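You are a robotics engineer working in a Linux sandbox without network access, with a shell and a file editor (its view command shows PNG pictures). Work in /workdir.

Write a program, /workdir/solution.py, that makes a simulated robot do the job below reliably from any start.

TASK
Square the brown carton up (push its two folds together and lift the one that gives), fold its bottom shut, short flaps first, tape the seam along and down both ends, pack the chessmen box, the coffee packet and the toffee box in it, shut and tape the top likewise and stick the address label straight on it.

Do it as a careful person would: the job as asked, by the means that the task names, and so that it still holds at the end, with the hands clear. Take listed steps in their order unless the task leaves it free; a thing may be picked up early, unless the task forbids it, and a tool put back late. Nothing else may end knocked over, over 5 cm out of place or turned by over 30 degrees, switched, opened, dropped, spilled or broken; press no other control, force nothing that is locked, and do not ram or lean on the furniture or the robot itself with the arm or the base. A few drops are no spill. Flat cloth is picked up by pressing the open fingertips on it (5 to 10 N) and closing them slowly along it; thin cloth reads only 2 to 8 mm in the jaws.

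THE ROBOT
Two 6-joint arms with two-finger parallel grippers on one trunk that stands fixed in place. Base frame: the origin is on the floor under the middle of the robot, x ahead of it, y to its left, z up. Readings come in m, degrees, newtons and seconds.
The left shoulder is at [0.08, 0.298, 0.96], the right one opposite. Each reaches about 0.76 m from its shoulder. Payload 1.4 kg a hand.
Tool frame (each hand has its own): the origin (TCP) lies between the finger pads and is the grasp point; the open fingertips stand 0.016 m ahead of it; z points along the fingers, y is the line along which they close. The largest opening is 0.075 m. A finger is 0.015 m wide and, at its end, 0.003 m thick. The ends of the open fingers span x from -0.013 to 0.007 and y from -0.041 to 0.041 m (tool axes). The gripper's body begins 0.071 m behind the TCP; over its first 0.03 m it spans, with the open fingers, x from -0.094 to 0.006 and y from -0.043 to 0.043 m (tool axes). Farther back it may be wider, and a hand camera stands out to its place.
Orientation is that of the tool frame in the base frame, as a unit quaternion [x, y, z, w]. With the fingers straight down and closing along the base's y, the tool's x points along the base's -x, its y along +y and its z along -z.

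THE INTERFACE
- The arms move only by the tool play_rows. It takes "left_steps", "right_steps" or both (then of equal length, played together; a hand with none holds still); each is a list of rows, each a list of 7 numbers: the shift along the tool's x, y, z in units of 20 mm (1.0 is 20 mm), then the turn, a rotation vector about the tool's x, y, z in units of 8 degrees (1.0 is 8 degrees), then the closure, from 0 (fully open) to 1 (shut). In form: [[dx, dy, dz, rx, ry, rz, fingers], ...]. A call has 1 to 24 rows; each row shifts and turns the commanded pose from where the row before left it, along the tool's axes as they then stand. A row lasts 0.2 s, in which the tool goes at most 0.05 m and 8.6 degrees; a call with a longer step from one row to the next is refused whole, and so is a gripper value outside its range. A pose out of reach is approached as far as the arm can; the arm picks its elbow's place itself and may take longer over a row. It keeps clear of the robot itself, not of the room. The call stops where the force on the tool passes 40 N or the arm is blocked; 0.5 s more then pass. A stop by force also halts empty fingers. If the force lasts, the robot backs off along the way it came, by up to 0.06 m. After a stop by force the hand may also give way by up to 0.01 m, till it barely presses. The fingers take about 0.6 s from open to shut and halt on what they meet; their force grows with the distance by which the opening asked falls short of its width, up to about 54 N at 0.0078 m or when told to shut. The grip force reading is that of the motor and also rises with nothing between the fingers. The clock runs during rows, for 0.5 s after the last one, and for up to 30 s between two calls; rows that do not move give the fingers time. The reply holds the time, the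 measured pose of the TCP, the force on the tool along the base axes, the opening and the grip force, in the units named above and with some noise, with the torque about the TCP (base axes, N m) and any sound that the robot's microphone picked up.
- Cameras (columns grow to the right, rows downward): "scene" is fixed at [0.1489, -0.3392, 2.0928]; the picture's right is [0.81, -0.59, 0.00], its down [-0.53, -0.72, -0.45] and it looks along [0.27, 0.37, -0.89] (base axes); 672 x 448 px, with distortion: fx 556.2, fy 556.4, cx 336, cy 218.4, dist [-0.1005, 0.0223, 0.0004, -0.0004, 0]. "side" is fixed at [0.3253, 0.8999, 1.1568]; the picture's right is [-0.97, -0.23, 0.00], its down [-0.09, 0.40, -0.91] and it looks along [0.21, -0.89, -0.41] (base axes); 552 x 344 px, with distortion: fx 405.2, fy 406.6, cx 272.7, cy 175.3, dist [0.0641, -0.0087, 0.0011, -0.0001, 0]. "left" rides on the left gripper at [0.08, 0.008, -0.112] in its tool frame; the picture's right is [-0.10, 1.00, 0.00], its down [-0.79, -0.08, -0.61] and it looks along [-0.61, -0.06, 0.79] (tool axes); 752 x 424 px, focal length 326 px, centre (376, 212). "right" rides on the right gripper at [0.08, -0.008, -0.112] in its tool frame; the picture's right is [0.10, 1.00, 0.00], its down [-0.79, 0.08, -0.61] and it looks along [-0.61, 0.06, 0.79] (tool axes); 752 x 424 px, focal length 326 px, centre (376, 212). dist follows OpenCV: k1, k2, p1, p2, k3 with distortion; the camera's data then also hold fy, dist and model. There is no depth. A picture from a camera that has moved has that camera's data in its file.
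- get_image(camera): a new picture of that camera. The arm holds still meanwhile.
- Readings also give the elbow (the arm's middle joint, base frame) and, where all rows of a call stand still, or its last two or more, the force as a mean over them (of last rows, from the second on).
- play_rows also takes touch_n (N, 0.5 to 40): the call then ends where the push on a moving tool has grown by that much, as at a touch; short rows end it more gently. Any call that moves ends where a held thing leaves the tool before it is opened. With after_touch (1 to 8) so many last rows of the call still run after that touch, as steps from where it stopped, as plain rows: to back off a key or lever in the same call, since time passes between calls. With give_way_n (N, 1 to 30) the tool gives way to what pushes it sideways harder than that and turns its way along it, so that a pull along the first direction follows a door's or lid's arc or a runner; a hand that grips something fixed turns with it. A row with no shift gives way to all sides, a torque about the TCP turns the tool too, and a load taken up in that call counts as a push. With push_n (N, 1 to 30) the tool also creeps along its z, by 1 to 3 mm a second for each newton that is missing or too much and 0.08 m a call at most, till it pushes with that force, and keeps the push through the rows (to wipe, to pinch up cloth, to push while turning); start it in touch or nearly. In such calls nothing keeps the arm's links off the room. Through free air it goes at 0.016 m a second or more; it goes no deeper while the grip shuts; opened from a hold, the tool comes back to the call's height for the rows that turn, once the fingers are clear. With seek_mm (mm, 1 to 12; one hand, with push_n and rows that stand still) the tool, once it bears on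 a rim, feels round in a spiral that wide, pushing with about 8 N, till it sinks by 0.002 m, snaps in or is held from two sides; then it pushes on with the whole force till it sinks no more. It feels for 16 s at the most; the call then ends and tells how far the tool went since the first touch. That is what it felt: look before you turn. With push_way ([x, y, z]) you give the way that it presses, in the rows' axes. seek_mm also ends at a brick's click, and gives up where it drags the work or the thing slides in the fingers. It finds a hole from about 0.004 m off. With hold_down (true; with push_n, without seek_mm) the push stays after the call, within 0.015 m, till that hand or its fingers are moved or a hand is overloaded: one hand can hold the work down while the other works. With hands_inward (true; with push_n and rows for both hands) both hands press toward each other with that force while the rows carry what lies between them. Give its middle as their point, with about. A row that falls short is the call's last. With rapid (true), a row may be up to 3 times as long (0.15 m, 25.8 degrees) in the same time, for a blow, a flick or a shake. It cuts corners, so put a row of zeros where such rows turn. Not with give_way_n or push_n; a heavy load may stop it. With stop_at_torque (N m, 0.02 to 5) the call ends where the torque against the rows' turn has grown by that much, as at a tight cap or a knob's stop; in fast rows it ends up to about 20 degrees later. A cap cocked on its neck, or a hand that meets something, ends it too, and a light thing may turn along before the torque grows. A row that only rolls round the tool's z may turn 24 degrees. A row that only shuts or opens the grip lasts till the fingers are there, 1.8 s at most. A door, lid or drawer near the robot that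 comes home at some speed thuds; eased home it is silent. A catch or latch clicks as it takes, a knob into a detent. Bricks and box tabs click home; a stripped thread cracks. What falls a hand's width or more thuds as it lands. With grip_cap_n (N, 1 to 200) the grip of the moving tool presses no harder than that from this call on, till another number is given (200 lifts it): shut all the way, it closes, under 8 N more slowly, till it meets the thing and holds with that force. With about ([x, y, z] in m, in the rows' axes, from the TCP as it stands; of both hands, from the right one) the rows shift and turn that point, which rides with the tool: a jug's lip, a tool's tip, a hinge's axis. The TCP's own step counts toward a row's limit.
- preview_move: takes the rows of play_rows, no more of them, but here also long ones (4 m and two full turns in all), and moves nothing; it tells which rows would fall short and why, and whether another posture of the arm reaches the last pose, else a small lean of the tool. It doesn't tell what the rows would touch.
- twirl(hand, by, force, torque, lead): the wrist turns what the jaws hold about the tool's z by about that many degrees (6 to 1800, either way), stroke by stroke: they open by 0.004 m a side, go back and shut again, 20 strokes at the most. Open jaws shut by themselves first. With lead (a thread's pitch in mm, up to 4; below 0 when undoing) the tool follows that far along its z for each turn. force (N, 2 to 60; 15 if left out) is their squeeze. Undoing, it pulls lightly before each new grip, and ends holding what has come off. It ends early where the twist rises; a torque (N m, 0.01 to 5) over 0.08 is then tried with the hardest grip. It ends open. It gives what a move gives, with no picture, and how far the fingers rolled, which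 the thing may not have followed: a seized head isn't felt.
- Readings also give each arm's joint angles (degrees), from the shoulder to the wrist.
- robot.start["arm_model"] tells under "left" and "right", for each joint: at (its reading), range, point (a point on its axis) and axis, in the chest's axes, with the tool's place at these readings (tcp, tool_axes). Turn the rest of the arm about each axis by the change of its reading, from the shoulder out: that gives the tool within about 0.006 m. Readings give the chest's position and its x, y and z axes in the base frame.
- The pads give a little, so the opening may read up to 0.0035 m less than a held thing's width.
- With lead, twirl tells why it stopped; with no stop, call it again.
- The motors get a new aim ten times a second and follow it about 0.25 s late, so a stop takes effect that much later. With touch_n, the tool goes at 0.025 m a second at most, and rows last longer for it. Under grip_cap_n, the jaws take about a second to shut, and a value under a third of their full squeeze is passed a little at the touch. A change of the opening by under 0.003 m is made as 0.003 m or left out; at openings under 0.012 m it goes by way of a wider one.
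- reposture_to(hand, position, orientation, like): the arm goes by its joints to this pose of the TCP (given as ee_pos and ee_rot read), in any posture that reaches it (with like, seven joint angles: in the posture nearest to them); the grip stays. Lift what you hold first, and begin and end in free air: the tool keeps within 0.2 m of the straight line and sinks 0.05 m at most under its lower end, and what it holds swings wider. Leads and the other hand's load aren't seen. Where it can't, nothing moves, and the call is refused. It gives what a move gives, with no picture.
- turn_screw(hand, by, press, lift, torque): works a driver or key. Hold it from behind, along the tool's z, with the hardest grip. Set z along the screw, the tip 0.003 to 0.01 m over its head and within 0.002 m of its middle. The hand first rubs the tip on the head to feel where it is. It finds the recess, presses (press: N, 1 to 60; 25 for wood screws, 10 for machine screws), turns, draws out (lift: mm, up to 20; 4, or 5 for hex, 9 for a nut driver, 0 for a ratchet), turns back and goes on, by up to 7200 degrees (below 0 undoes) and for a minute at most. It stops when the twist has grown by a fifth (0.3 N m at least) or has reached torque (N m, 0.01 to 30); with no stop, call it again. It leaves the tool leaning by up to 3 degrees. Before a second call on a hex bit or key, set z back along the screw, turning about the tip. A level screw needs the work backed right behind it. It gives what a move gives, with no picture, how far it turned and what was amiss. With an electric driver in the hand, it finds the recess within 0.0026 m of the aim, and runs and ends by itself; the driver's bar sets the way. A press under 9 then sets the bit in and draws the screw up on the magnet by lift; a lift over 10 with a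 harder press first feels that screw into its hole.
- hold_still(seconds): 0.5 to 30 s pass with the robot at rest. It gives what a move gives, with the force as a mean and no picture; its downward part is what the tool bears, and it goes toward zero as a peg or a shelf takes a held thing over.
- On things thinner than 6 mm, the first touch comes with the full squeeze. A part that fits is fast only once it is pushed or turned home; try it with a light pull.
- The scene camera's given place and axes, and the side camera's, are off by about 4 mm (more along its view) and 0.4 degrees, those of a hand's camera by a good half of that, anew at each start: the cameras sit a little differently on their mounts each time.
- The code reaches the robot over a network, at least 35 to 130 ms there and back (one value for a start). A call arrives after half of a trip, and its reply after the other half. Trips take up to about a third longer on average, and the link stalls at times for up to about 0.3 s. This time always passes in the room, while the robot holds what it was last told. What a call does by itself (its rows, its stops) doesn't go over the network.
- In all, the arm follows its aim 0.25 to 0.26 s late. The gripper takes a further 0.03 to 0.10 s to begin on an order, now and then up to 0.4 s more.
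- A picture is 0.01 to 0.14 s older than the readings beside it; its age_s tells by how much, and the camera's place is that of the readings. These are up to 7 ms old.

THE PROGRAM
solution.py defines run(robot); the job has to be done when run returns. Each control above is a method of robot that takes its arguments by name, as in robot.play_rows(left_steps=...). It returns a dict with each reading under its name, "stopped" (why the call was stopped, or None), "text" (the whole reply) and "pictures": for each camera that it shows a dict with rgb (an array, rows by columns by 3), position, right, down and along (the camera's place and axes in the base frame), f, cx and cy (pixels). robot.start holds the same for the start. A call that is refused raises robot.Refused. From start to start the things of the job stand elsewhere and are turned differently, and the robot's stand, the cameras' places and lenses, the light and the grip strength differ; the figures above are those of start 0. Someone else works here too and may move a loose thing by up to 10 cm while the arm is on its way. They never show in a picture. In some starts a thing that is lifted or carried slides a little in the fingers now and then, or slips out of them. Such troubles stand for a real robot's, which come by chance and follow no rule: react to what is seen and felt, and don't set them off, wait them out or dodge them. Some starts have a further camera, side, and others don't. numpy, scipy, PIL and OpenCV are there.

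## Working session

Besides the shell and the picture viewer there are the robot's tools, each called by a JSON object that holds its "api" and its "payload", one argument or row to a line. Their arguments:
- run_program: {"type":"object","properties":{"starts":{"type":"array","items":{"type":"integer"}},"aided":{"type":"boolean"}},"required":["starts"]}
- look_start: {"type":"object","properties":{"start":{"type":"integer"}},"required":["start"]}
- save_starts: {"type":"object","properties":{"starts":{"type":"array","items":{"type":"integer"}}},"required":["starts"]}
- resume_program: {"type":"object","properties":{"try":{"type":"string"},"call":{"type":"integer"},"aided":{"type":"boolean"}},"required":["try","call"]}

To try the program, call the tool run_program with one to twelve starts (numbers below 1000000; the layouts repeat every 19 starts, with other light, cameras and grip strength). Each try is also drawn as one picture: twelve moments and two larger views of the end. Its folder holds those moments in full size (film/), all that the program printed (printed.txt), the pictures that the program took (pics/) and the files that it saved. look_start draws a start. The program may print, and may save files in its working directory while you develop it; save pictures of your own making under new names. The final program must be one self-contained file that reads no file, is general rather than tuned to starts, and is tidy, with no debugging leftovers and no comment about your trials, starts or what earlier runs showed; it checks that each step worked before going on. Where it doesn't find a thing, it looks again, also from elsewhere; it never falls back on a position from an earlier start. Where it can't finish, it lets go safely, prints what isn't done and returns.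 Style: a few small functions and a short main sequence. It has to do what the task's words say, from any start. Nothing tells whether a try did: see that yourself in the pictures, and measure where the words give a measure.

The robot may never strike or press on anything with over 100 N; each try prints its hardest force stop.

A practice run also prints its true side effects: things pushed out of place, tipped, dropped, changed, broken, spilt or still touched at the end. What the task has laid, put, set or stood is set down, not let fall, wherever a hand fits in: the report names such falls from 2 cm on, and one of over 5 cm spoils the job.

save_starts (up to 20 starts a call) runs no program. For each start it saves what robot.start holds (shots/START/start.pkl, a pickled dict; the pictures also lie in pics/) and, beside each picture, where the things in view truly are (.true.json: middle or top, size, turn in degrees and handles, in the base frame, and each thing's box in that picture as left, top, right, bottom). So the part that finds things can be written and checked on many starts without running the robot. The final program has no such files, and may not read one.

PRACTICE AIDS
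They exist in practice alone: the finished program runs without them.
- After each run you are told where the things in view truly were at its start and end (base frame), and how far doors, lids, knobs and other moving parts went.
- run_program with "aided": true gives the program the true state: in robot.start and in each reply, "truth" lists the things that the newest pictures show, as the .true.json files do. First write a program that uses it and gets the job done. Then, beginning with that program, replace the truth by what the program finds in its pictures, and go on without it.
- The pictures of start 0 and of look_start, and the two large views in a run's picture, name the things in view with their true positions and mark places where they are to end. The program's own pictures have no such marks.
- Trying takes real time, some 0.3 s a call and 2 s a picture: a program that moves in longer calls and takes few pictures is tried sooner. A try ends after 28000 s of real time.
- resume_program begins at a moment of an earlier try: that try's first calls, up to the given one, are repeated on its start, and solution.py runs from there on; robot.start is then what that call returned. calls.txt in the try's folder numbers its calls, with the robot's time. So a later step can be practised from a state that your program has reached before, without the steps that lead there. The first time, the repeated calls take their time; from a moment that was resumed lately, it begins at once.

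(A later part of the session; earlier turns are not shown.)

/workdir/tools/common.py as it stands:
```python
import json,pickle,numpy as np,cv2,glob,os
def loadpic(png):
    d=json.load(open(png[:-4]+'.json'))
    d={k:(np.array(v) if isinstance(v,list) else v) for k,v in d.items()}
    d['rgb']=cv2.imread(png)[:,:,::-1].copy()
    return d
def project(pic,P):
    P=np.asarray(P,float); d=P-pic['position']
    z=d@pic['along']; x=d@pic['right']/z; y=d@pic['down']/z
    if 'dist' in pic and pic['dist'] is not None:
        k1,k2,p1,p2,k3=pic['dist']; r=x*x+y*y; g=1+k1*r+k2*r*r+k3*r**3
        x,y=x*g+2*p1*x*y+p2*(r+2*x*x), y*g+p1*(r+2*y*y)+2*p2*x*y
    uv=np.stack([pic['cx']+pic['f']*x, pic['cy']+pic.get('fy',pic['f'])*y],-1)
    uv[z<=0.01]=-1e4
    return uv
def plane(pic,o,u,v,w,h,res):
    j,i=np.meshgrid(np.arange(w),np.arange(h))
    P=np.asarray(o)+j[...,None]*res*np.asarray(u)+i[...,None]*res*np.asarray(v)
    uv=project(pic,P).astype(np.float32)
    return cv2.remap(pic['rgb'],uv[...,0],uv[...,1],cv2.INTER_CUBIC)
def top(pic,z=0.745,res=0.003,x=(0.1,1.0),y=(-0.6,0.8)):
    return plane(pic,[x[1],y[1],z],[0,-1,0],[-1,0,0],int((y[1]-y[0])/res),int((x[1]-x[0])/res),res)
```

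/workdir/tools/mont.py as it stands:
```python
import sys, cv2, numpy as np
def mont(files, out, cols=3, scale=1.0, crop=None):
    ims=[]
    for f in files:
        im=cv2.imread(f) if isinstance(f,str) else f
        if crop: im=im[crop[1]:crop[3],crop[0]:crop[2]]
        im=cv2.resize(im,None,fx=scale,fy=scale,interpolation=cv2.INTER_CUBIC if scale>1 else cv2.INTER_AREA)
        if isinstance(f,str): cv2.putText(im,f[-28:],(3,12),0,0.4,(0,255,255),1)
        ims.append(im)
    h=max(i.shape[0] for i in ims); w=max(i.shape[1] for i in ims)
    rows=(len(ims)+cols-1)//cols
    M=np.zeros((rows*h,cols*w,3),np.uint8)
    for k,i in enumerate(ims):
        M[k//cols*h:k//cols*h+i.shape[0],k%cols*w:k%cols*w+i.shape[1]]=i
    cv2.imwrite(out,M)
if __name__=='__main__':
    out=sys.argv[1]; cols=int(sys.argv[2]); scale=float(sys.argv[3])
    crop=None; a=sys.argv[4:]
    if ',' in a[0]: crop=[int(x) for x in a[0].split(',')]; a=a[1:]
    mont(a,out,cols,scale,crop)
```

View /workdir/v/a.png

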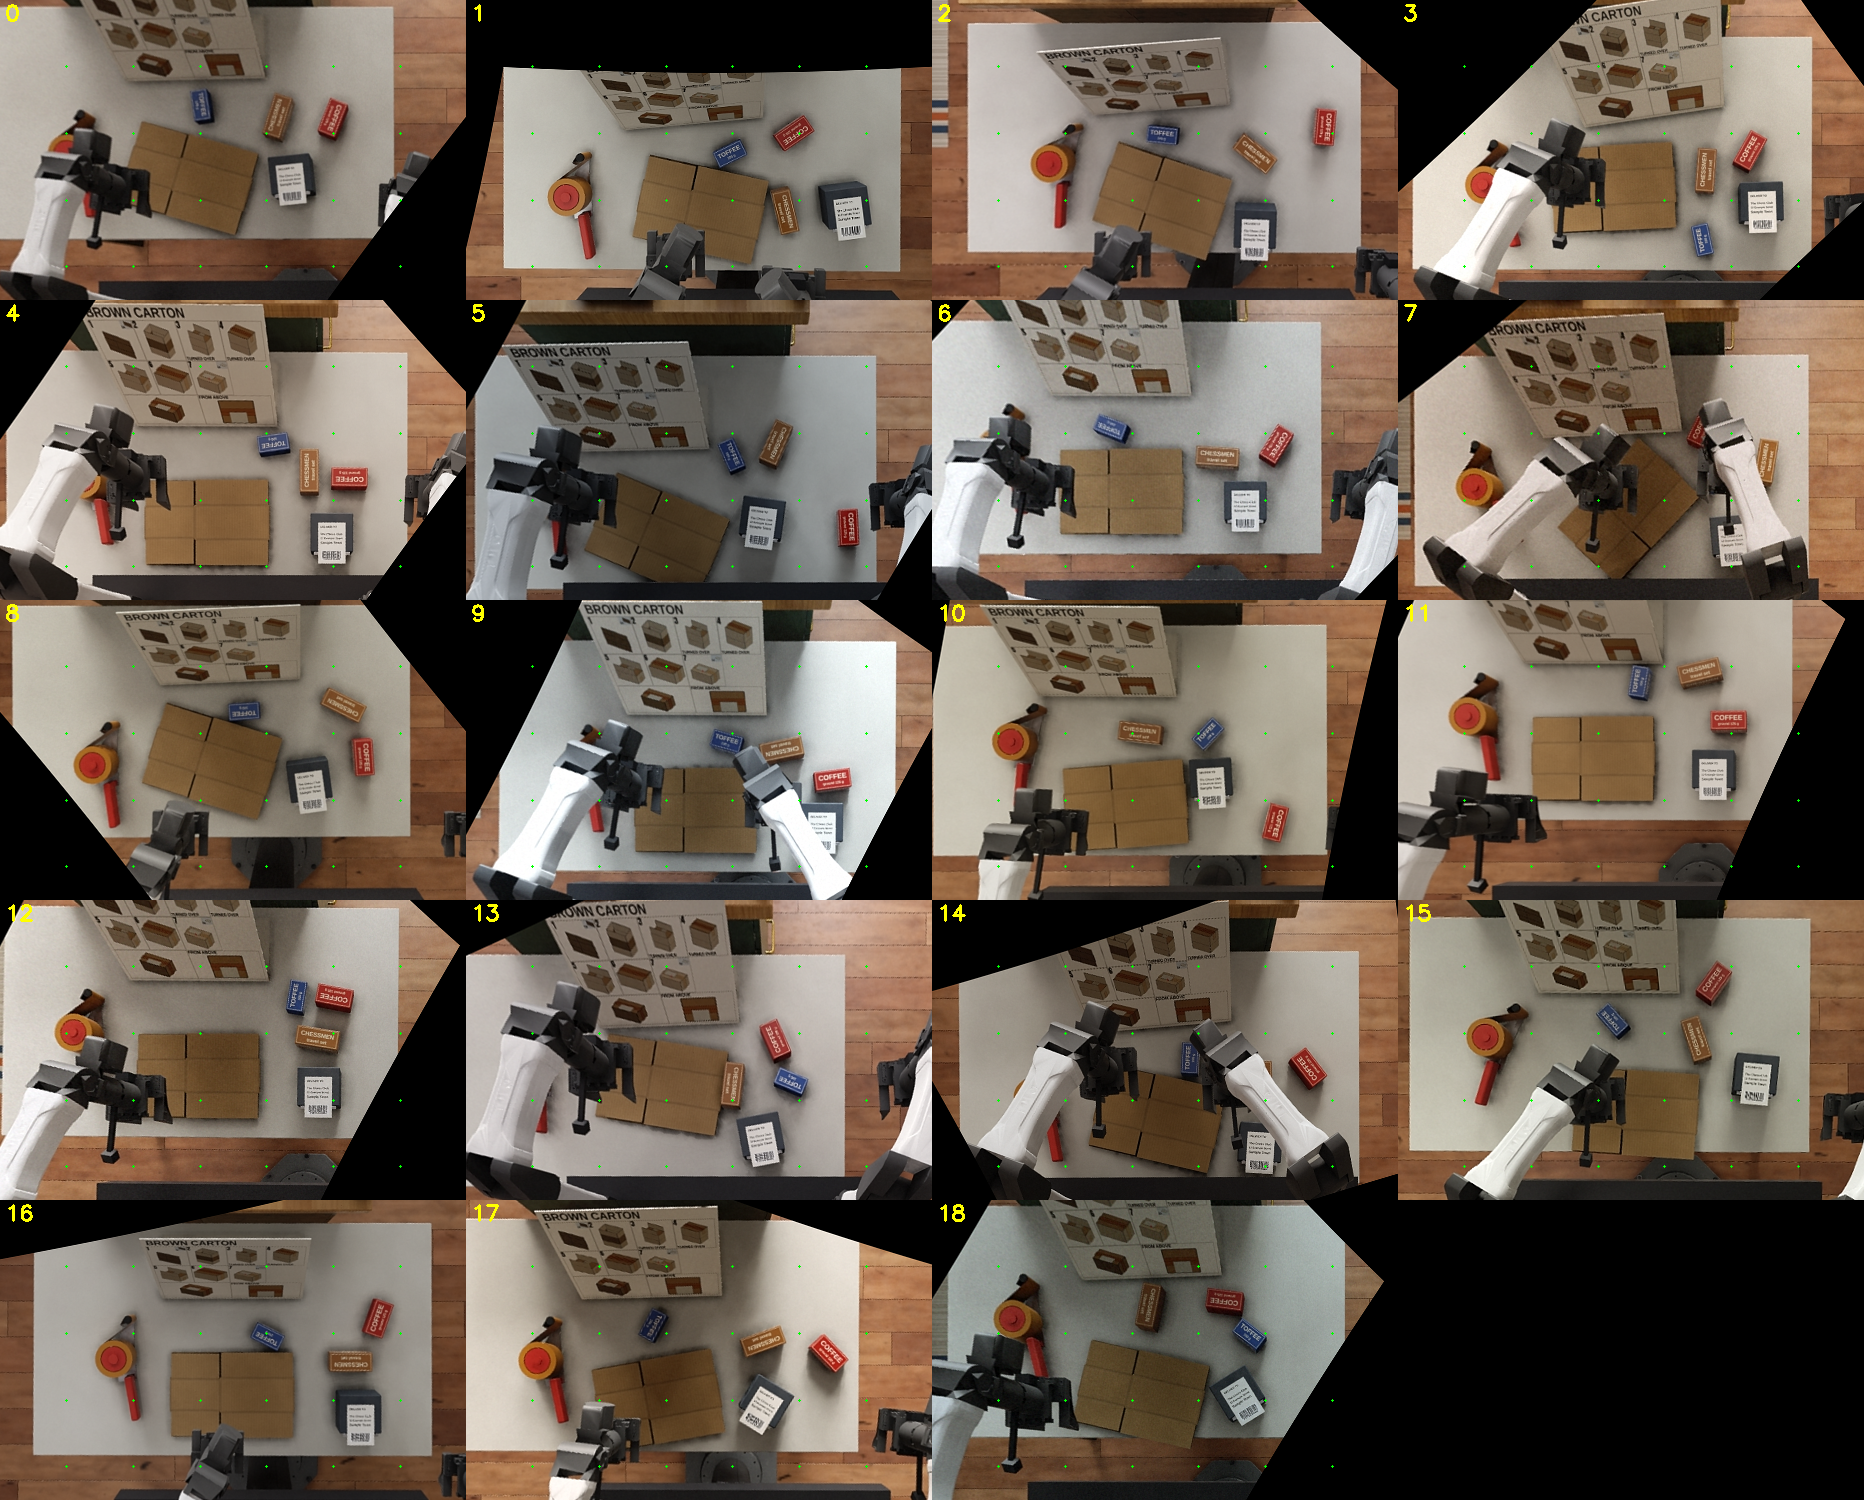

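View /workdir/v/b.png

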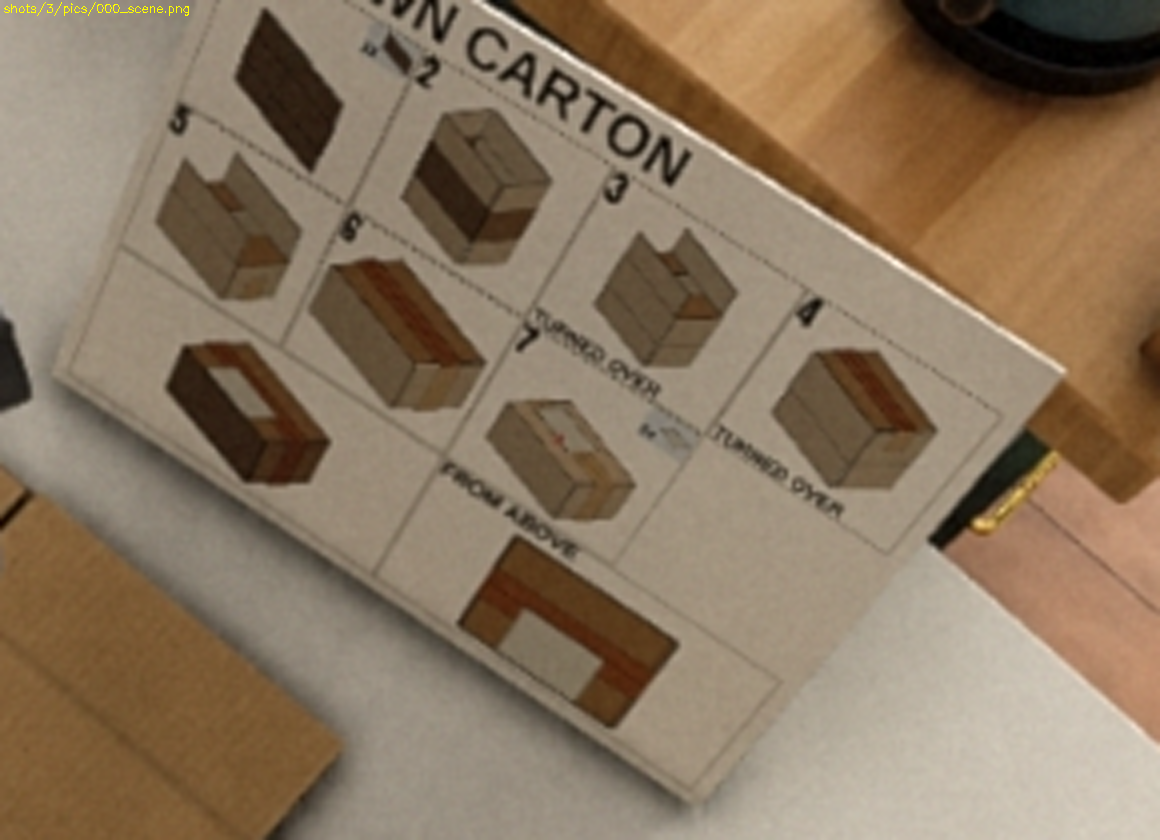

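```bash
cd /workdir; mkdir -p src exp; cat > src/10_motion.py <<'E'
import cv2
import numpy as np
from scipy.spatial.transform import Rotation as Rot

HANDS = ("left", "right")
X, Y, Z = np.eye(3)


def unit(v):
    v = np.asarray(v, float)
    return v / np.linalg.norm(v)


def pose(p=(0, 0, 0), R=np.eye(3)):
    T = np.eye(4)
    T[:3, :3], T[:3, 3] = R, p
    return T


def turn(axis, degrees):
    return Rot.from_rotvec(unit(axis) * np.radians(degrees)).as_matrix()


def aim(z, x):
    """The tool's axes with the fingers along z and the camera's side toward x."""
    z = unit(z)
    y = unit(np.cross(z, x))
    return np.column_stack([np.cross(y, z), y, z])


def at(T, p):
    return np.asarray(p, float) @ T[:3, :3].T + T[:3, 3]


inv = np.linalg.inv
DOWN = aim(-Z, -X)


def apart(A, B):
    """The distance and the angle (degrees) between two poses."""
    return np.linalg.norm(A[:3, 3] - B[:3, 3]), np.degrees(Rot.from_matrix(A[:3, :3].T @ B[:3, :3]).magnitude())


def blend(A, B, s):
    w = Rot.from_matrix(A[:3, :3].T @ B[:3, :3]).as_rotvec()
    return pose(A[:3, 3] + s * (B[:3, 3] - A[:3, 3]), A[:3, :3] @ Rot.from_rotvec(s * w).as_matrix())


class Arm:
    """Kinematics of one arm, from the robot's own model of it."""

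    def __init__(self, model, chest):
        keep = [0, 1, 3, 4, 5, 6]
        self.q0 = np.array(model["at"])[keep]
        self.range = np.array(model["range"])[keep]
        self.points = at(chest, np.array(model["point"])[keep])
        self.axes = np.array([unit(a) for a in np.array(model["axis"])[keep] @ chest[:3, :3].T])
        self.tool = chest @ pose(model["tcp"], Rot.from_matrix(np.array(model["tool_axes"]).T).as_matrix())

    def chain(self, q):
        T, points, axes = np.eye(4), [], []
        turns = Rot.from_rotvec(self.axes * np.radians(q - self.q0)[:, None]).as_matrix()
        for p, a, R in zip(self.points, self.axes, turns):
            points.append(at(T, p))
            axes.append(T[:3, :3] @ a)
            T = T @ pose(p - R @ p, R)
        return T @ self.tool, np.array(points), np.array(axes)

    def solve(self, goal, q=None):
        """Joint angles for a tool pose, and how many degrees they keep from their limits (below 0: out of reach)."""
        q = np.array([0, 20, 100, 50, 90, 0.0] if q is None else q, float)
        for _ in range(40):
            T, points, axes = self.chain(q)
            error = np.r_[goal[:3, 3] - T[:3, 3], 0.2 * Rot.from_matrix(goal[:3, :3] @ T[:3, :3].T).as_rotvec()]
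            if np.linalg.norm(error) < 3e-4:
                return q, min((q - self.range[:, 0]).min(), (self.range[:, 1] - q).min())
            J = np.vstack([np.cross(axes, T[:3, 3] - points).T, 0.2 * axes.T])
            step = np.degrees(np.linalg.solve(J.T @ J + 1e-5 * np.eye(6), J.T @ error))
            q = np.clip(q + step * min(1, 25 / np.abs(step).max()), self.range[:, 0] - [30, 30, 0, 30, 0, 60], self.range[:, 1] + [30, 30, 0, 30, 0, 60])
        return q, -99.0


class Body:
    """Moves both hands along lists of poses and keeps the latest readings."""

    def __init__(self, robot, model=None):
        self.robot, self.now = robot, robot.start
        chest = pose(self.now["chest position"], np.array(self.now["chest axes"]).T)
        self.arm = {h: Arm((model or self.now["arm_model"])[h], chest) for h in HANDS}
        self.told = {h: self.read(h) for h in HANDS}
        self.closure = {h: 0.0 if self.now[h + "_opening"] > 0.07 else 1.0 for h in HANDS}

    def read(self, hand):
        return pose(self.now[hand + "_ee_pos"], Rot.from_quat(self.now[hand + "_ee_rot"]).as_matrix())

    def force(self, hand):
        return np.array(self.now[hand + "_ft_force"])

    def joints(self, hand):
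        return np.array(self.now[hand + "_joint angles"])[[0, 1, 3, 4, 5, 6]]

    def picture(self, camera):
        reply = self.robot.get_image(camera=camera)
        self.truth = reply.get("truth")
        return reply["pictures"][camera]

    def play(self, tracks, **options):
        count = len(next(iter(tracks.values())))
        for first in range(0, count, 24):
            steps = {}
            for hand, track in tracks.items():
                rows = steps[hand + "_steps"] = []
                for T in track[first:first + 24]:
                    D = inv(self.told[hand]) @ T
                    w = np.degrees(Rot.from_matrix(D[:3, :3]).as_rotvec())
                    rows.append([*map(float, D[:3, 3] / 0.02), *map(float, w / 8), float(self.closure[hand])])
                    self.told[hand] = T
            self.now = self.robot.play_rows(**steps, **options)
            if self.now["stopped"]:
                self.told.update({h: self.read(h) for h in tracks})
                return self.now["stopped"]
        return None

    def move(self, speed=0.2, spin=40, rest=0, **ways):
        """Each named hand goes through its list of poses; the lists run in step."""
        options = {k: ways.pop(k) for k in list(ways) if k not in HANDS}
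        ways = {h: [self.told[h]] + (list(w) if isinstance(w, list) else [w]) for h, w in ways.items()}
        tracks = {h: [] for h in ways}
        for i in range(1, max(map(len, ways.values()))):
            legs = {h: (w[min(i - 1, len(w) - 1)], w[min(i, len(w) - 1)]) for h, w in ways.items()}
            n = max(int(np.ceil(max(d / speed, a / spin) / 0.2 - 1e-6)) for d, a in (apart(*leg) for leg in legs.values())) or 1
            for h, leg in legs.items():
                tracks[h] += [blend(*leg, (k + 1) / n) for k in range(n)]
        return self.play({h: t + t[-1:] * rest for h, t in tracks.items()}, **options)

    def grip(self, hand, closure, rows=1, **options):
        self.closure[hand] = closure
        return self.play({hand: [self.told[hand]] * rows}, **options)
E
cat > src/90_debug.py <<'E'


np.set_printoptions(precision=4, suppress=True, linewidth=200)


def show(b, tag="", hands=HANDS):
    for h in hands:
        T = b.read(h)
        print(f"{tag} t={b.now['time']:.1f} {h[0]} p={T[:3,3]} lag={np.round((T[:3,3]-b.told[h][:3,3])*1000,1)} a={apart(T,b.told[h])[1]:.1f} F={b.force(h)} o={b.now[h+'_opening']} q={np.round(b.joints(h))} {b.now['stopped'] or ''}")


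def tell(b, only=""):
    for t in b.truth or []:
        if only in t["name"]:
            print("   T", {k: v for k, v in t.items() if k not in ("box", "moves", "shut_open")})


def lookat(target, way, dist, up=-X):
    """Tool pose whose camera looks along way at target."""
    C = pose([0.08, 0, -0.112], aim([-0.61, 0, 0.79], X))
    return pose(np.array(target) - dist * unit(way), aim(way, up)) @ inv(C)
E
cat > tools/mk.sh <<'E'
#!/bin/bash
cd /workdir; cat src/*.py "$1" > solution.py; python3 -m py_compile solution.py
E
chmod +x tools/mk.sh
cat > tools/env.py <<'E'
import sys,glob; sys.path.insert(0,'/workdir/tools')
from common import *
from mont import mont
for f in sorted(glob.glob('/workdir/src/*.py')): exec(compile(open(f).read(),f,'exec'))
class Fake:
    def __init__(s,n): s.start=pickle.load(open(f'/workdir/shots/{n}/start.pkl','rb'))
E
python3 - <<'E'
exec(open('/workdir/tools/env.py').read())
b=Body(Fake(16))
print(b.told)
A=b.arm['left']
for tgt,way,d,up in [((0.55,0.45,0.77),(0.2,0,-1),0.25,-X),((0.6,0.42,0.77),(0.1,0,-1),0.19,-X),((0.6,0.42,0.77),(0.2,1,-0.6),0.22,-Z),((0.6,0.42,0.77),(0.2,-1,-0.6),0.22,-Z),((0.6,0.42,0.77),(-0.5,0.3,-1),0.2,-X),((0.6,0.42,0.77),(0.6,1,-0.6),0.22,-Z),((0.8,0.12,0.87),(1,0,-0.6),0.3,-X),((0.42,0.42,0.77),(0.1,0,-1),0.2,-X),((0.45,0.42,0.77),(0.2,1,-0.5),0.22,-Z)]:
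    T=lookat(tgt,way,d,up); print(T[:3,3],T[:3,2],A.solve(T))
A=b.arm['right']
for tgt,way,d,up in [((0.35,-0.255,0.81),(0.1,0,-1),0.2,-X),((0.33,-0.255,0.8),(0.2,1,-0.4),0.22,-Z),((0.33,-0.255,0.8),(1,0,-0.5),0.2,-Z)]:
    T=lookat(tgt,way,d,up); print(T[:3,3],T[:3,2],A.solve(T))
E
```

```text
{'left': array([[-1.    ,  0.004 , -0.    ,  0.3066],
       [ 0.004 ,  1.    , -0.004 ,  0.1308],
       [-0.    , -0.004 , -1.    ,  0.9558],
       [ 0.    ,  0.    ,  0.    ,  1.    ]]), 'right': array([[-1.    ,  0.002 , -0.002 ,  0.267 ],
       [ 0.002 ,  0.9999, -0.01  , -0.4562],
       [ 0.002 , -0.01  , -0.9999,  0.9963],
       [ 0.    ,  0.    ,  0.    ,  1.    ]])}
[0.5229 0.45   0.8793] [-0.4441  0.     -0.896 ] (array([-14.5772,  84.8328,   2.    , 118.    ,  96.4218, -13.2017]), -99.0)
[0.5897 0.42   0.8217] [-0.5294  0.     -0.8484] (array([-10.311 ,  91.7984,   2.    , 115.9761,  95.2488,  -8.9829]), -99.0)
[0.5856 0.3478 0.8074] [ 0.073   0.365  -0.9281] (array([ -2.9804,  66.8235,  39.696 ,  67.8338, 111.1476,  74.6626]), np.float64(20.16623867189125))
[0.5856 0.4922 0.8074] [ 0.073  -0.365  -0.9281] (array([ -22.1826,   68.9978,   37.0264,   77.0617,   68.575 , -101.4314]), -99.0)
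[0.6224 0.4032 0.8261] [-0.8931  0.1293 -0.4309] (array([ -6.5934,  98.0345,   2.    , 118.    , 103.4135,   8.5064]), -99.0)
[0.5611 0.3551 0.8032] [ 0.2183  0.3638 -0.9056] (array([ -3.4025,  51.8479,  70.1884,  43.1619, 110.4988,  52.9508]), np.float64(44.838111421554295))
[0.6581 0.12   0.9492] [ 0.3643  0.     -0.9313] (array([17.2772, 73.4127,  2.    , 83.5626, 96.2019, 16.1334]), -99.0)
[0.4087 0.42   0.8316] [-0.5294  0.     -0.8484] (array([-14.2142,  75.3105,  31.6731, 104.1934,  97.4674, -12.1199]), np.float64(-16.193366636594703))
[0.435  0.3452 0.8017] [ 0.0866  0.4331 -0.8972] (array([ -1.8476,  30.2684, 108.2919,  35.0799, 115.4817,  75.442 ]), np.float64(42.55802705597212))
[ 0.3387 -0.255   0.8716] [-0.5294  0.     -0.8484] (array([ 6.3491, 46.054 , 78.8089, 86.9388, 86.6414,  5.3861]), np.float64(1.0611543329082025))
[ 0.3146 -0.3321  0.8253] [ 0.1007  0.5037 -0.858 ] (array([-17.8414,   9.5951, 132.2601,  42.0405,  59.3083, -97.6152]), np.float64(20.384807380094998))
[ 0.2718 -0.255   0.8233] [ 0.4346  0.     -0.9006] (array([ 14.0877, -14.1564, 156.273 ,  12.7966,  96.0703,  12.7272]), np.float64(18.726969076154205))
```

```bash
cd /workdir; cat > exp/e1.py <<'E'

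def run(robot):
    b=Body(robot); show(b,'start')
    L=[((0.6,0.42,0.77),(0.7,0.3,-1),0.25,-Z),((0.6,0.42,0.77),(0.2,1,-0.7),0.25,-Z),((0.6,0.42,0.77),(0.6,1,-0.6),0.25,-Z),((0.48,0.42,0.77),(0.2,1,-0.6),0.25,-Z),((0.45,0.42,0.77),(0.4,0,-1),0.25,-X),((0.58,0.42,0.77),(0.7,-1,-0.7),0.27,-Z),((0.8,0.12,0.87),(1,0,-0.4),0.33,-Z)]
    for a in L:
        T=lookat(*a); print(b.arm['left'].solve(T))
        U=b.told['left'].copy(); U[2,3]=max(U[2,3],0.9); V=T.copy(); V[2,3]=max(V[2,3],0.9)
        b.move(left=[U,V,T],rest=2); show(b,'v',['left']); b.picture('left'); tell(b,'gun'); tell(b,'tape')
    print(b.now['text']); print(b.now.keys())
    b.move(left=pose([0.3,0.2,0.98],DOWN))
    for a in [((0.35,-0.255,0.81),(0.3,0,-1),0.22,-X),((0.33,-0.255,0.8),(0.2,1,-0.3),0.28,-Z),((0.33,-0.255,0.8),(1,0,-0.5),0.22,-Z)]:
        T=lookat(*a); print(b.arm['right'].solve(T))
        U=b.told['right'].copy(); U[2,3]=max(U[2,3],0.9); V=T.copy(); V[2,3]=max(V[2,3],0.9)
        b.move(right=[U,V,T],rest=2); show(b,'v',['right']); b.picture('right'); tell(b,'label')
    b.picture('scene'); tell(b); b.picture('side'); tell(b,'gun')
E
tools/mk.sh exp/e1.py
```

```text
(no output)
```

{"api": "run_program", "payload": {
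  "starts": [16],
  "aided": true
}}

```text
start 16: the program ran to its end; ended at 19 s after 23 calls; force stops 0; side effects: none; picture: runs/002_start16/film.png
truly, at the start (base frame, m): brown carton middle [0.425, 0.19, 0.742], turned -90.0 degrees; chessmen box middle [0.528, -0.234, 0.761], turned 90.0 degrees; brown carton inside top [0.38, 0.19, 0.818], turned -90.0 degrees; coffee packet middle [0.655, -0.317, 0.76], turned -19.0 degrees; toffee box middle [0.601, 0.009, 0.757], turned 64.0 degrees; address label middle [0.355, -0.255, 0.815], turned -90.0 degrees; brown carton front bottom flap middle [0.336, 0.19, 0.742], turned to 0.0 degrees (shut 90.0, open 0.0); brown carton back bottom flap middle [0.336, 0.04, 0.751], turned to 0.0 degrees (shut 90.0, open 0.0); brown carton left bottom flap middle [0.34, 0.225, 0.748], turned to 0.0 degrees (shut 90.0, open 0.0); brown carton right bottom flap middle [0.34, 0.005, 0.744], turned to -0.0 degrees (shut 90.0, open 0.0); brown carton back wall middle [0.425, 0.04, 0.751], turned to 178.0 degrees (shut 90.0, open 0.0); brown carton left wall middle [0.425, 0.225, 0.748], turned to 2.0 degrees (shut 90.0, open 0.0); brown carton right wall middle [0.425, 0.005, 0.744], turned to 2.0 degrees (shut 90.0, open 0.0); brown carton front top flap middle [0.514, 0.19, 0.742], turned to 0.0 degrees (shut 90.0, open 0.0); brown carton back top flap middle [0.514, 0.04, 0.751], turned to 0.0 degrees (shut 90.0, open 0.0); brown carton left top flap middle [0.51, 0.225, 0.748], turned to 0.0 degrees (shut 90.0, open 0.0)
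truly, at the end (base frame, m): brown carton middle [0.425, 0.19, 0.742], turned -90.0 degrees; chessmen box middle [0.528, -0.234, 0.761], turned 90.0 degrees; brown carton inside top [0.38, 0.19, 0.818], turned -90.0 degrees; coffee packet middle [0.655, -0.317, 0.76], turned -19.0 degrees; toffee box middle [0.601, 0.009, 0.757], turned 64.0 degrees; address label middle [0.355, -0.255, 0.815], turned -90.0 degrees; label feeder middle [0.381, -0.255, 0.777], turned -90.0 degrees; red tape gun middle [0.504, 0.439, 0.769], turned 10.0 degrees; brown carton left top flap middle [0.51, 0.225, 0.748], turned to 0.0 degrees (shut 90.0, open 0.0); brown carton left wall middle [0.425, 0.225, 0.748], turned to 2.0 degrees (shut 90.0, open 0.0); brown carton front top flap middle [0.514, 0.19, 0.742], turned to 0.0 degrees (shut 90.0, open 0.0); brown carton left bottom flap middle [0.34, 0.225, 0.748], turned to 0.0 degrees (shut 90.0, open 0.0); brown carton front bottom flap middle [0.336, 0.19, 0.742], turned to 0.0 degrees (shut 90.0, open 0.0); brown carton right bottom flap middle [0.34, 0.005, 0.744], turned to -0.0 degrees (shut 90.0, open 0.0); brown carton back bottom flap middle [0.336, 0.04, 0.751], turned to 0.0 degrees (shut 90.0, open 0.0); brown carton right wall middle [0.425, 0.005, 0.744], turned to 2.0 degrees (shut 90.0, open 0.0)
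truly, parts that move: brown carton front bottom flap turns from 90 (shut) to 0 (open) degrees: 0 at the start, 0 to 0 on the way, 0 at the end; brown carton back bottom flap turns from 90 (shut) to 0 (open) degrees: 0 at the start, 0 to 0 on the way, 0 at the end; brown carton left bottom flap turns from 90 (shut) to 0 (open) degrees: 0 at the start, 0 to 0 on the way, 0 at the end; brown carton right bottom flap turns from 90 (shut) to 0 (open) degrees: -0 at the start, -0 to -0 on the way, -0 at the end; brown carton back wall turns from 90 (shut) to 0 (open) degrees: 178 at the start, 178 to 178 on the way, 178 at the end; brown carton left wall turns from 90 (shut) to 0 (open) degrees: 2 at the start, 2 to 2 on the way, 2 at the end; brown carton right wall turns from 90 (shut) to 0 (open) degrees: 2 at the start, 2 to 2 on the way, 2 at the end; brown carton front top flap turns from 90 (shut) to 0 (open) degrees: 0 at the start, 0 to 0 on the way, 0 at the end
], 'yaw': 90.0, 'tilt': 0, 'foot_top_z': [0.74, 0.782]}
   T {'name': 'brown carton inside', 'top': [0.38, 0.19, 0.818], 'size': [0.208, 0.138], 'yaw': -90.0}
   T {'name': 'coffee packet', 'centre': [0.655, -0.317, 0.76], 'size': [0.105, 0.056, 0.04], 'yaw': -19.0, 'tilt': 0, 'foot_top_z': [0.74, 0.78]}
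   T {'name': 'toffee box', 'centre': [0.601, 0.009, 0.757], 'size': [0.09, 0.05, 0.034], 'yaw': 64.0, 'tilt': 0, 'foot_top_z': [0.74, 0.774]}
   T {'name': 'address label', 'centre': [0.355, -0.255, 0.815], 'size': [0.076, 0.114, 0.0], 'yaw': -90.0, 'tilt': 0, 'foot_top_z': [0.814, 0.816]}
   T {'name': 'label feeder', 'centre': [0.381, -0.255, 0.777], 'size': [0.12, 0.118, 0.075], 'yaw': -90.0, 'tilt': 0, 'foot_top_z': [0.74, 0.815]}
   T {'name': 'red tape gun', 'centre': [0.504, 0.439, 0.769], 'size': [0.307, 0.125, 0.058], 'yaw': 10.0, 'tilt': 0, 'foot_top_z': [0.74, 0.798], 'handles': [[0.415, 0.406, 0.769]]}
   T {'name': 'brown carton left top flap', 'centre': [0.51, 0.225, 0.748], 'handles': [[0.54, 0.225, 0.748]], 'axis': [0.0, 1.0, -0.03], 'pivot': [0.472, 0.225, 0.748], 'now': 0.0}
   T {'name': 'brown carton left wall', 'centre': [0.425, 0.225, 0.748], 'axis': [-1.0, 0.0, 0.0], 'pivot': [0.425, 0.15, 0.749], 'now': 2.0}
   T {'name': 'brown carton front top flap', 'centre': [0.514, 0.19, 0.742], 'handles': [[0.544, 0.19, 0.742]], 'axis': [0.0, -1.0, 0.0], 'pivot': [0.476, 0.19, 0.742], 'now': 0.0}
   T {'name': 'brown carton left bottom flap', 'centre': [0.34, 0.225, 0.748], 'handles': [[0.31, 0.201, 0.749]], 'axis': [0.0, -1.0, 0.03], 'pivot': [0.378, 0.225, 0.748], 'now': 0.0}
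   T {'name': 'brown carton front bottom flap', 'centre': [0.336, 0.19, 0.742], 'handles': [[0.306, 0.226, 0.742]], 'axis': [0.0, 1.0, 0.0], 'pivot': [0.374, 0.19, 0.742], 'now': 0.0}
   T {'name': 'brown carton right bottom flap', 'centre': [0.34, 0.005, 0.744], 'handles': [[0.31, 0.029, 0.744]], 'axis': [0.0, 1.0, -0.03], 'pivot': [0.378, 0.005, 0.744], 'now': -0.0}
   T {'name': 'brown carton back bottom flap', 'centre': [0.336, 0.04, 0.751], 'handles': [[0.306, 0.004, 0.751]], 'axis': [0.0, -1.0, 0.0], 'pivot': [0.374, 0.04, 0.751], 'now': 0.0}
   T {'name': 'brown carton right wall', 'centre': [0.425, 0.005, 0.744], 'axis': [-1.0, 0.0, 0.0], 'pivot': [0.425, 0.08, 0.743], 'now': 2.0}
   T {'name': 'red tape gun', 'centre': [0.504, 0.439, 0.769], 'size': [0.307, 0.125, 0.058], 'yaw': 10.0, 'tilt': 0, 'foot_top_z': [0.74, 0.798], 'handles': [[0.415, 0.406, 0.769]]}
```

```bash
cd /workdir; ls runs runs/002*/ runs/002*/pics runs/002*/film; grep -v "^   T" runs/002*/printed.txt | cut -c1-260| head -70; head -5 runs/002*/calls.txt | cut -c1-300; python3 tools/mont.py v/a.png 2 1.25 $(ls runs/002*/pics/*left.png | tail -7 | head -6)
```

```text
runs:
002_start16

runs/002_start16/:
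calls.txt
film
film.png
pics
printed.txt
solution.py

runs/002_start16/film:
00_0s.png
01_0s.png
02_6s.png
03_6s.png
04_12s.png
05_12s.png
06_19s.png
07_19s.png
08_19s.png
09_19s.png
10_19s.png
11_19s.png

runs/002_start16/pics:
000_left.json
000_left.png
000_right.json
000_right.png
000_scene.json
000_scene.png
000_side.json
000_side.png
002_left.json
002_left.png
004_left.json
004_left.png
006_left.json
006_left.png
009_left.json
009_left.png
011_left.json
011_left.png
013_left.json
013_left.png
015_left.json
015_left.png
019_right.json
019_right.png
021_right.json
021_right.png
024_right.json
024_right.png
025_scene.json
025_scene.png
026_side.json
026_side.png
start t=0.0 l p=[0.3066 0.1308 0.9558] lag=[0. 0. 0.] a=0.0 F=[0.4 0.4 0.2] o=0.0749 q=[30. 14. 94. 72. 90. 30.] 
start t=0.0 r p=[ 0.267  -0.4562  0.9963] lag=[0. 0. 0.] a=0.0 F=[1.1 0.  0.9] o=0.0749 q=[-32.   5.  96.  79.  90. -31.] 
(array([-11.9913,  69.0461,  25.8019,  85.4641,  89.9252,  11.2188]), -99.0)
v t=2.8 l p=[0.5072 0.3622 0.9065] lag=[-26.4 -29.4  50.1] a=2.8 F=[7.5 2.4 2.3] o=0.0749 q=[-9. 59. 33. 88. 90. 12.] 
(array([ -1.9112,  66.431 ,  35.1908,  74.1689, 107.3726,  76.1436]), np.float64(13.831095227560851))
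v t=3.7 l p=[0.5057 0.3621 0.9076] lag=[-75.5  35.9  78.2] a=60.6 F=[-0.7 -1.2 -1.5] o=0.0749 q=[-9. 59. 33. 88. 90. 12.] 
(array([ -0.7254,  47.5137,  74.8053,  43.8662, 111.1609,  55.7263]), np.float64(44.13378416218381))
v t=4.6 l p=[0.5051 0.3618 0.9105] lag=[-42.2  29.6  93.6] a=45.7 F=[-1.   0.6 -1.1] o=0.0749 q=[-9. 59. 33. 88. 90. 12.] 
(array([ -0.244 ,  33.3244,  97.1462,  44.9821, 111.4355,  77.6225]), np.float64(40.37747651724467))
v t=5.5 l p=[0.5051 0.3618 0.9119] lag=[44.6 39.4 89.3] a=61.7 F=[ 1.5  0.2 -1.3] o=0.0749 q=[-9. 58. 34. 88. 90. 12.] 
(array([-15.5582,  48.7416,  64.6676,  81.9178,  94.2061, -14.9835]), np.float64(6.082221937292445))
v t=6.4 l p=[0.5051 0.3627 0.9142] lag=[101.6 -57.3  41.7] a=26.4 F=[-1.9 -0.1 -1.1] o=0.0749 q=[-9. 58. 33. 88. 90. 12.] 
(array([-28.1405,  57.8422,  51.5302,  67.8035,  67.6756, -82.581 ]), np.float64(20.19645570432401))
v t=7.3 l p=[0.5011 0.3615 0.9215] lag=[ -11.5 -154.7   90.1] a=78.0 F=[5.1 0.7 1.5] o=0.0749 q=[-9. 55. 36. 87. 90. 12.] 
(array([19.3368, 72.7328,  2.    , 76.0835, 99.6818, 16.8165]), -99.0)
v t=8.2 l p=[0.5011 0.3615 0.9234] lag=[-118.3  241.5  -13.3] a=35.7 F=[-1.1  0.  -0.7] o=0.0749 q=[-9. 56. 36. 88. 90. 12.] 
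time: 8.2
left_ee_pos: [0.5011, 0.3615, 0.9234]
left_ee_rot: [-0.178, 0.984, 0.0, 0.01]
left_ft_force: [-1.1, 0.0, -0.7]
left_torque: [-0.01, -0.01, 0.02]
left_opening: 0.0749
left_gripper_force: 0.1
left_joint angles: [-9.1, 55.5, 0.0, 35.7, 87.6, 90.0, 11.5]
left_elbow: [0.295, 0.3369, 1.1101]
left hand out of reach, approached as far as the arm can: row 1 (row 1: joint 4 at its end (1 is at the shoulder); short by 0.033 m and 0.0 degrees)
right_ee_pos: [0.2669, -0.4564, 0.9963]
right_ee_rot: [0.002, 1.0, -0.005, -0.001]
right_ft_force: [0.6, 0.1, 0.6]
right_torque: [-0.02, -0.02, -0.01]
right_opening: 0.0749
right_gripper_force: 0.1
right_joint angles: [-31.6, 5.0, 0.0, 95.7, 79.1, 90.5, -31.4]
right_elbow: [0.097, -0.3221, 1.223]
left joints allow a turn about the tool's z of: [130.0, -110.0]
chest position: [0.0001, -0.0, 0.9599]
chest axes: [[1.0, 0.0, 0.0], [0.0, 1.0, 0.0], [0.0, 0.0, 1.0]]
dict_keys(['stopped', 'text', 'time', 'left_ee_pos', 'left_ee_rot', 'left_ft_force', 'left_torque', 'left_opening', 'left_gripper_force', 'left_joint angles', 'left_elbow', 'left hand out of reach, approached as far as the arm can', 'right_ee_pos', 'right_ee_r
(array([ 7.0791, 30.8838, 93.8527, 76.0923, 87.4682,  6.6079]), np.float64(11.907701992698279))
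v t=11.7 r p=[ 0.3206 -0.2557  0.8885] lag=[-0.8 -0.7  1. ] a=0.3 F=[-1.3  0.5  0.1] o=0.0749 q=[ 7. 31. 94. 76. 88.  6.] 
(array([ -33.2516,   15.4185,  124.0211,   55.6887,   57.003 , -116.436 ]), np.float64(1.5639633611905737))
v t=15.8 r p=[ 0.3023 -0.3904  0.8359] lag=[-0.6  0.   0.6] a=0.2 F=[-0.7 -0.5  0.9] o=0.0749 q=[ -33.   15.  124.   56.   57. -116.] 
(array([ 15.5799, -21.1625, 158.0086,  18.208 ,  96.7053,  14.0842]), np.float64(16.99143238467397))
v t=18.7 r p=[ 0.2629 -0.282   0.9002] lag=[  8.9 -27.   67.9] a=16.2 F=[ 2.7 -1.1  0.5] o=0.0749 q=[  1. -30. 146.  37.  82. -13.] 
1 2.8 s play_rows
2 2.9 s get_image
3 3.7 s play_rows
4 3.8 s get_image
5 4.6 s play_rows
```

View /workdir/v/a.png

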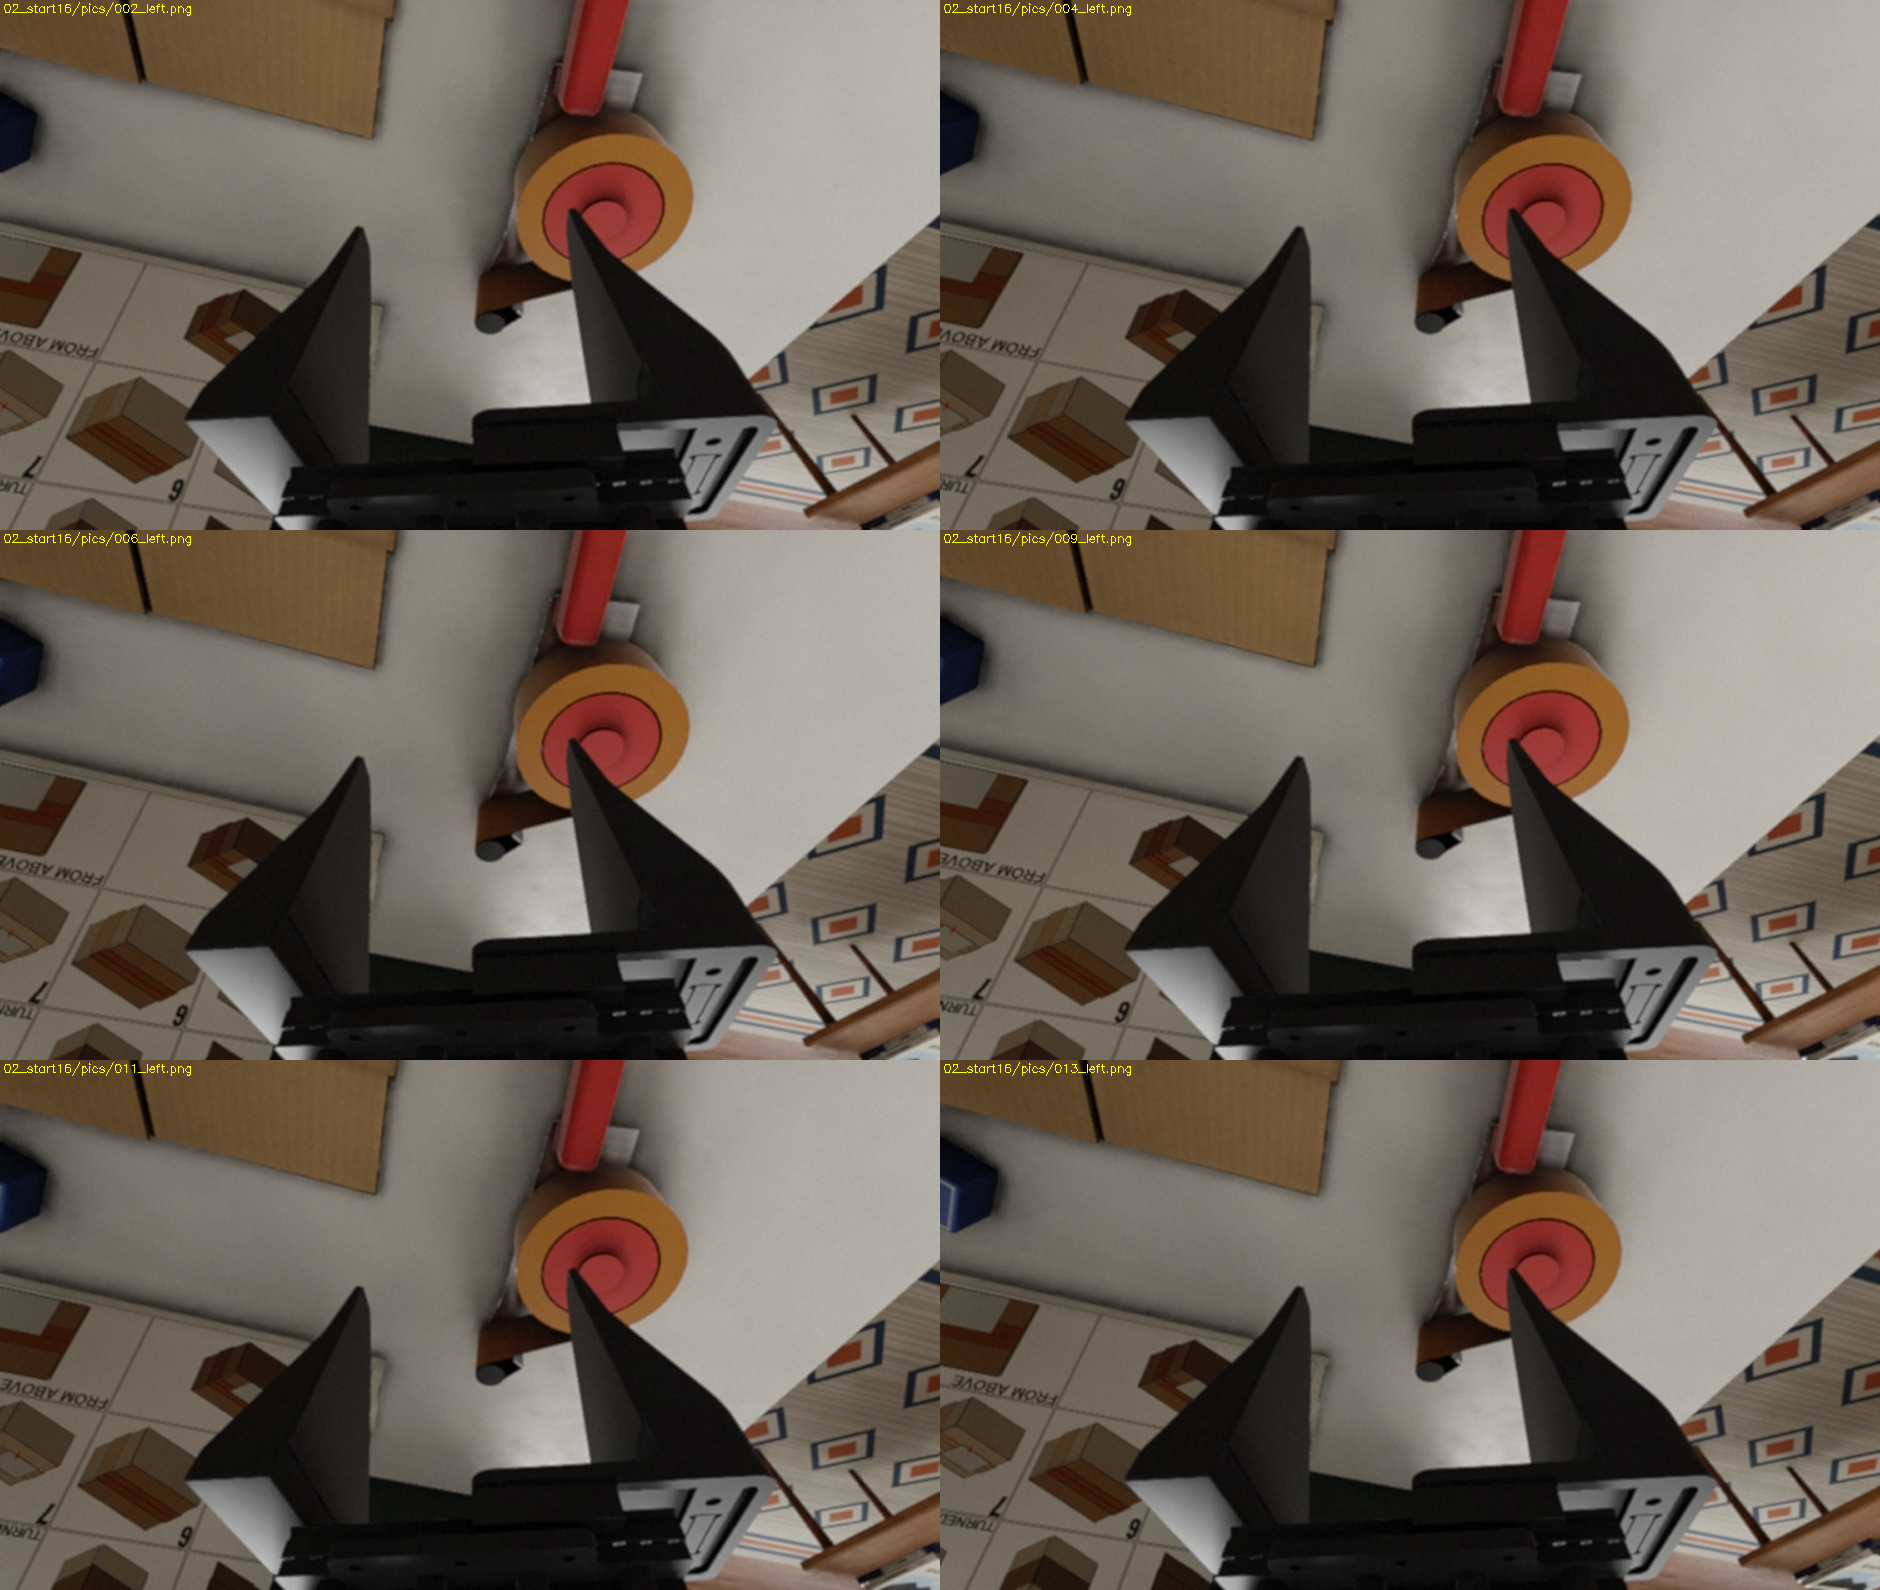

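```bash
cd /workdir; python3 - <<'E'
s=open('src/10_motion.py').read()
s=s.replace('''            if self.now["stopped"]:
                self.told.update({h: self.read(h) for h in tracks})
                return self.now["stopped"]
        return None
''','''            why = self.now["stopped"] or next((k + ": " + str(v) for k, v in self.now.items() if "out of reach" in k), None)
            if why:
                print("   STOP", why)
                self.told.update({h: self.read(h) for h in tracks})
                return why
        return None

    def swing(self, hand, goal, speed=0.2, spin=40, rest=0):
        """Go to a pose on a straight line of the joints."""
        arm = self.arm[hand]
        q0 = arm.solve(self.told[hand], self.joints(hand))[0]
        q1 = np.clip(arm.solve(goal, q0)[0], arm.range[:, 0] + 2, arm.range[:, 1] - 2)
        way = [arm.chain(q0 + s * (q1 - q0))[0] for s in np.linspace(0, 1, 11)]
        n = int(np.ceil(10 * max(max(d / speed, a / spin) for d, a in map(apart, way, way[1:])) / 0.2)) or 1
        track = [arm.chain(q0 + s * (q1 - q0))[0] for s in np.linspace(0, 1, n + 1)[1:]]
        return self.play({hand: track + track[-1:] * rest})
''')
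open('src/10_motion.py','w').write(s)
E
cat > exp/e1.py <<'E'

def run(robot):
    b=Body(robot); show(b,'start')
    L=[((0.58,0.42,0.77),(0.2,1,-0.7),0.25,-Z),((0.6,0.42,0.77),(0.6,1,-0.5),0.22,-Z),((0.5,0.42,0.77),(0.2,1,-0.5),0.22,-Z),((0.47,0.42,0.77),(0.3,0.3,-1),0.25,-X),((0.58,0.42,0.77),(0.7,-1,-0.7),0.27,-Z),((0.5,0.44,0.77),(0.7,-1,-0.6),0.27,-Z)]
    for a in L:
        T=lookat(*a); print(b.arm['left'].solve(T))
        b.swing('left',pose([0,0,0.06])@b.told['left'])
        b.swing('left',pose([0,0,0.06])@T); b.swing('left',T,rest=2); show(b,'v',['left']); b.picture('left')
    b.swing('left',pose([0.35,0.5,0.95],DOWN))
    b.swing('left',lookat((0.8,0.12,0.87),(1,0,-0.3),0.36,-Z)); b.picture('left')
    b.swing('left',pose([0.3,0.35,0.9],DOWN)); b.grip('left',1)
    for i in range(6):
        b.move(left=pose([0.3,0.35,0.88-0.02*i],DOWN)); show(b,'d',['left'])
    b.move(left=pose([0.3,0.35,0.74],DOWN),touch_n=5,speed=0.02); show(b,'touch',['left']); print(b.now['text'])
    for i in range(5):
        b.move(left=pose([0,0,-0.003])@b.told['left']); show(b,'press',['left'])
    for i in range(3):
        b.move(left=b.told['left'],rest=2); show(b,'stay',['left'])
    b.now=robot.hold_still(seconds=2); show(b,'hold',['left'])
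    b.move(right=pose([0,0,-0.03])@b.told['right']); show(b,'other')
    b.move(right=pose([0,0,-0.03])@b.told['right']); show(b,'other')
    b.move(left=pose([0,0,0.06])@b.told['left']); show(b,'up',['left'])
    b.picture('side')
E
tools/mk.sh exp/e1.py
```

```text
(no output)
```

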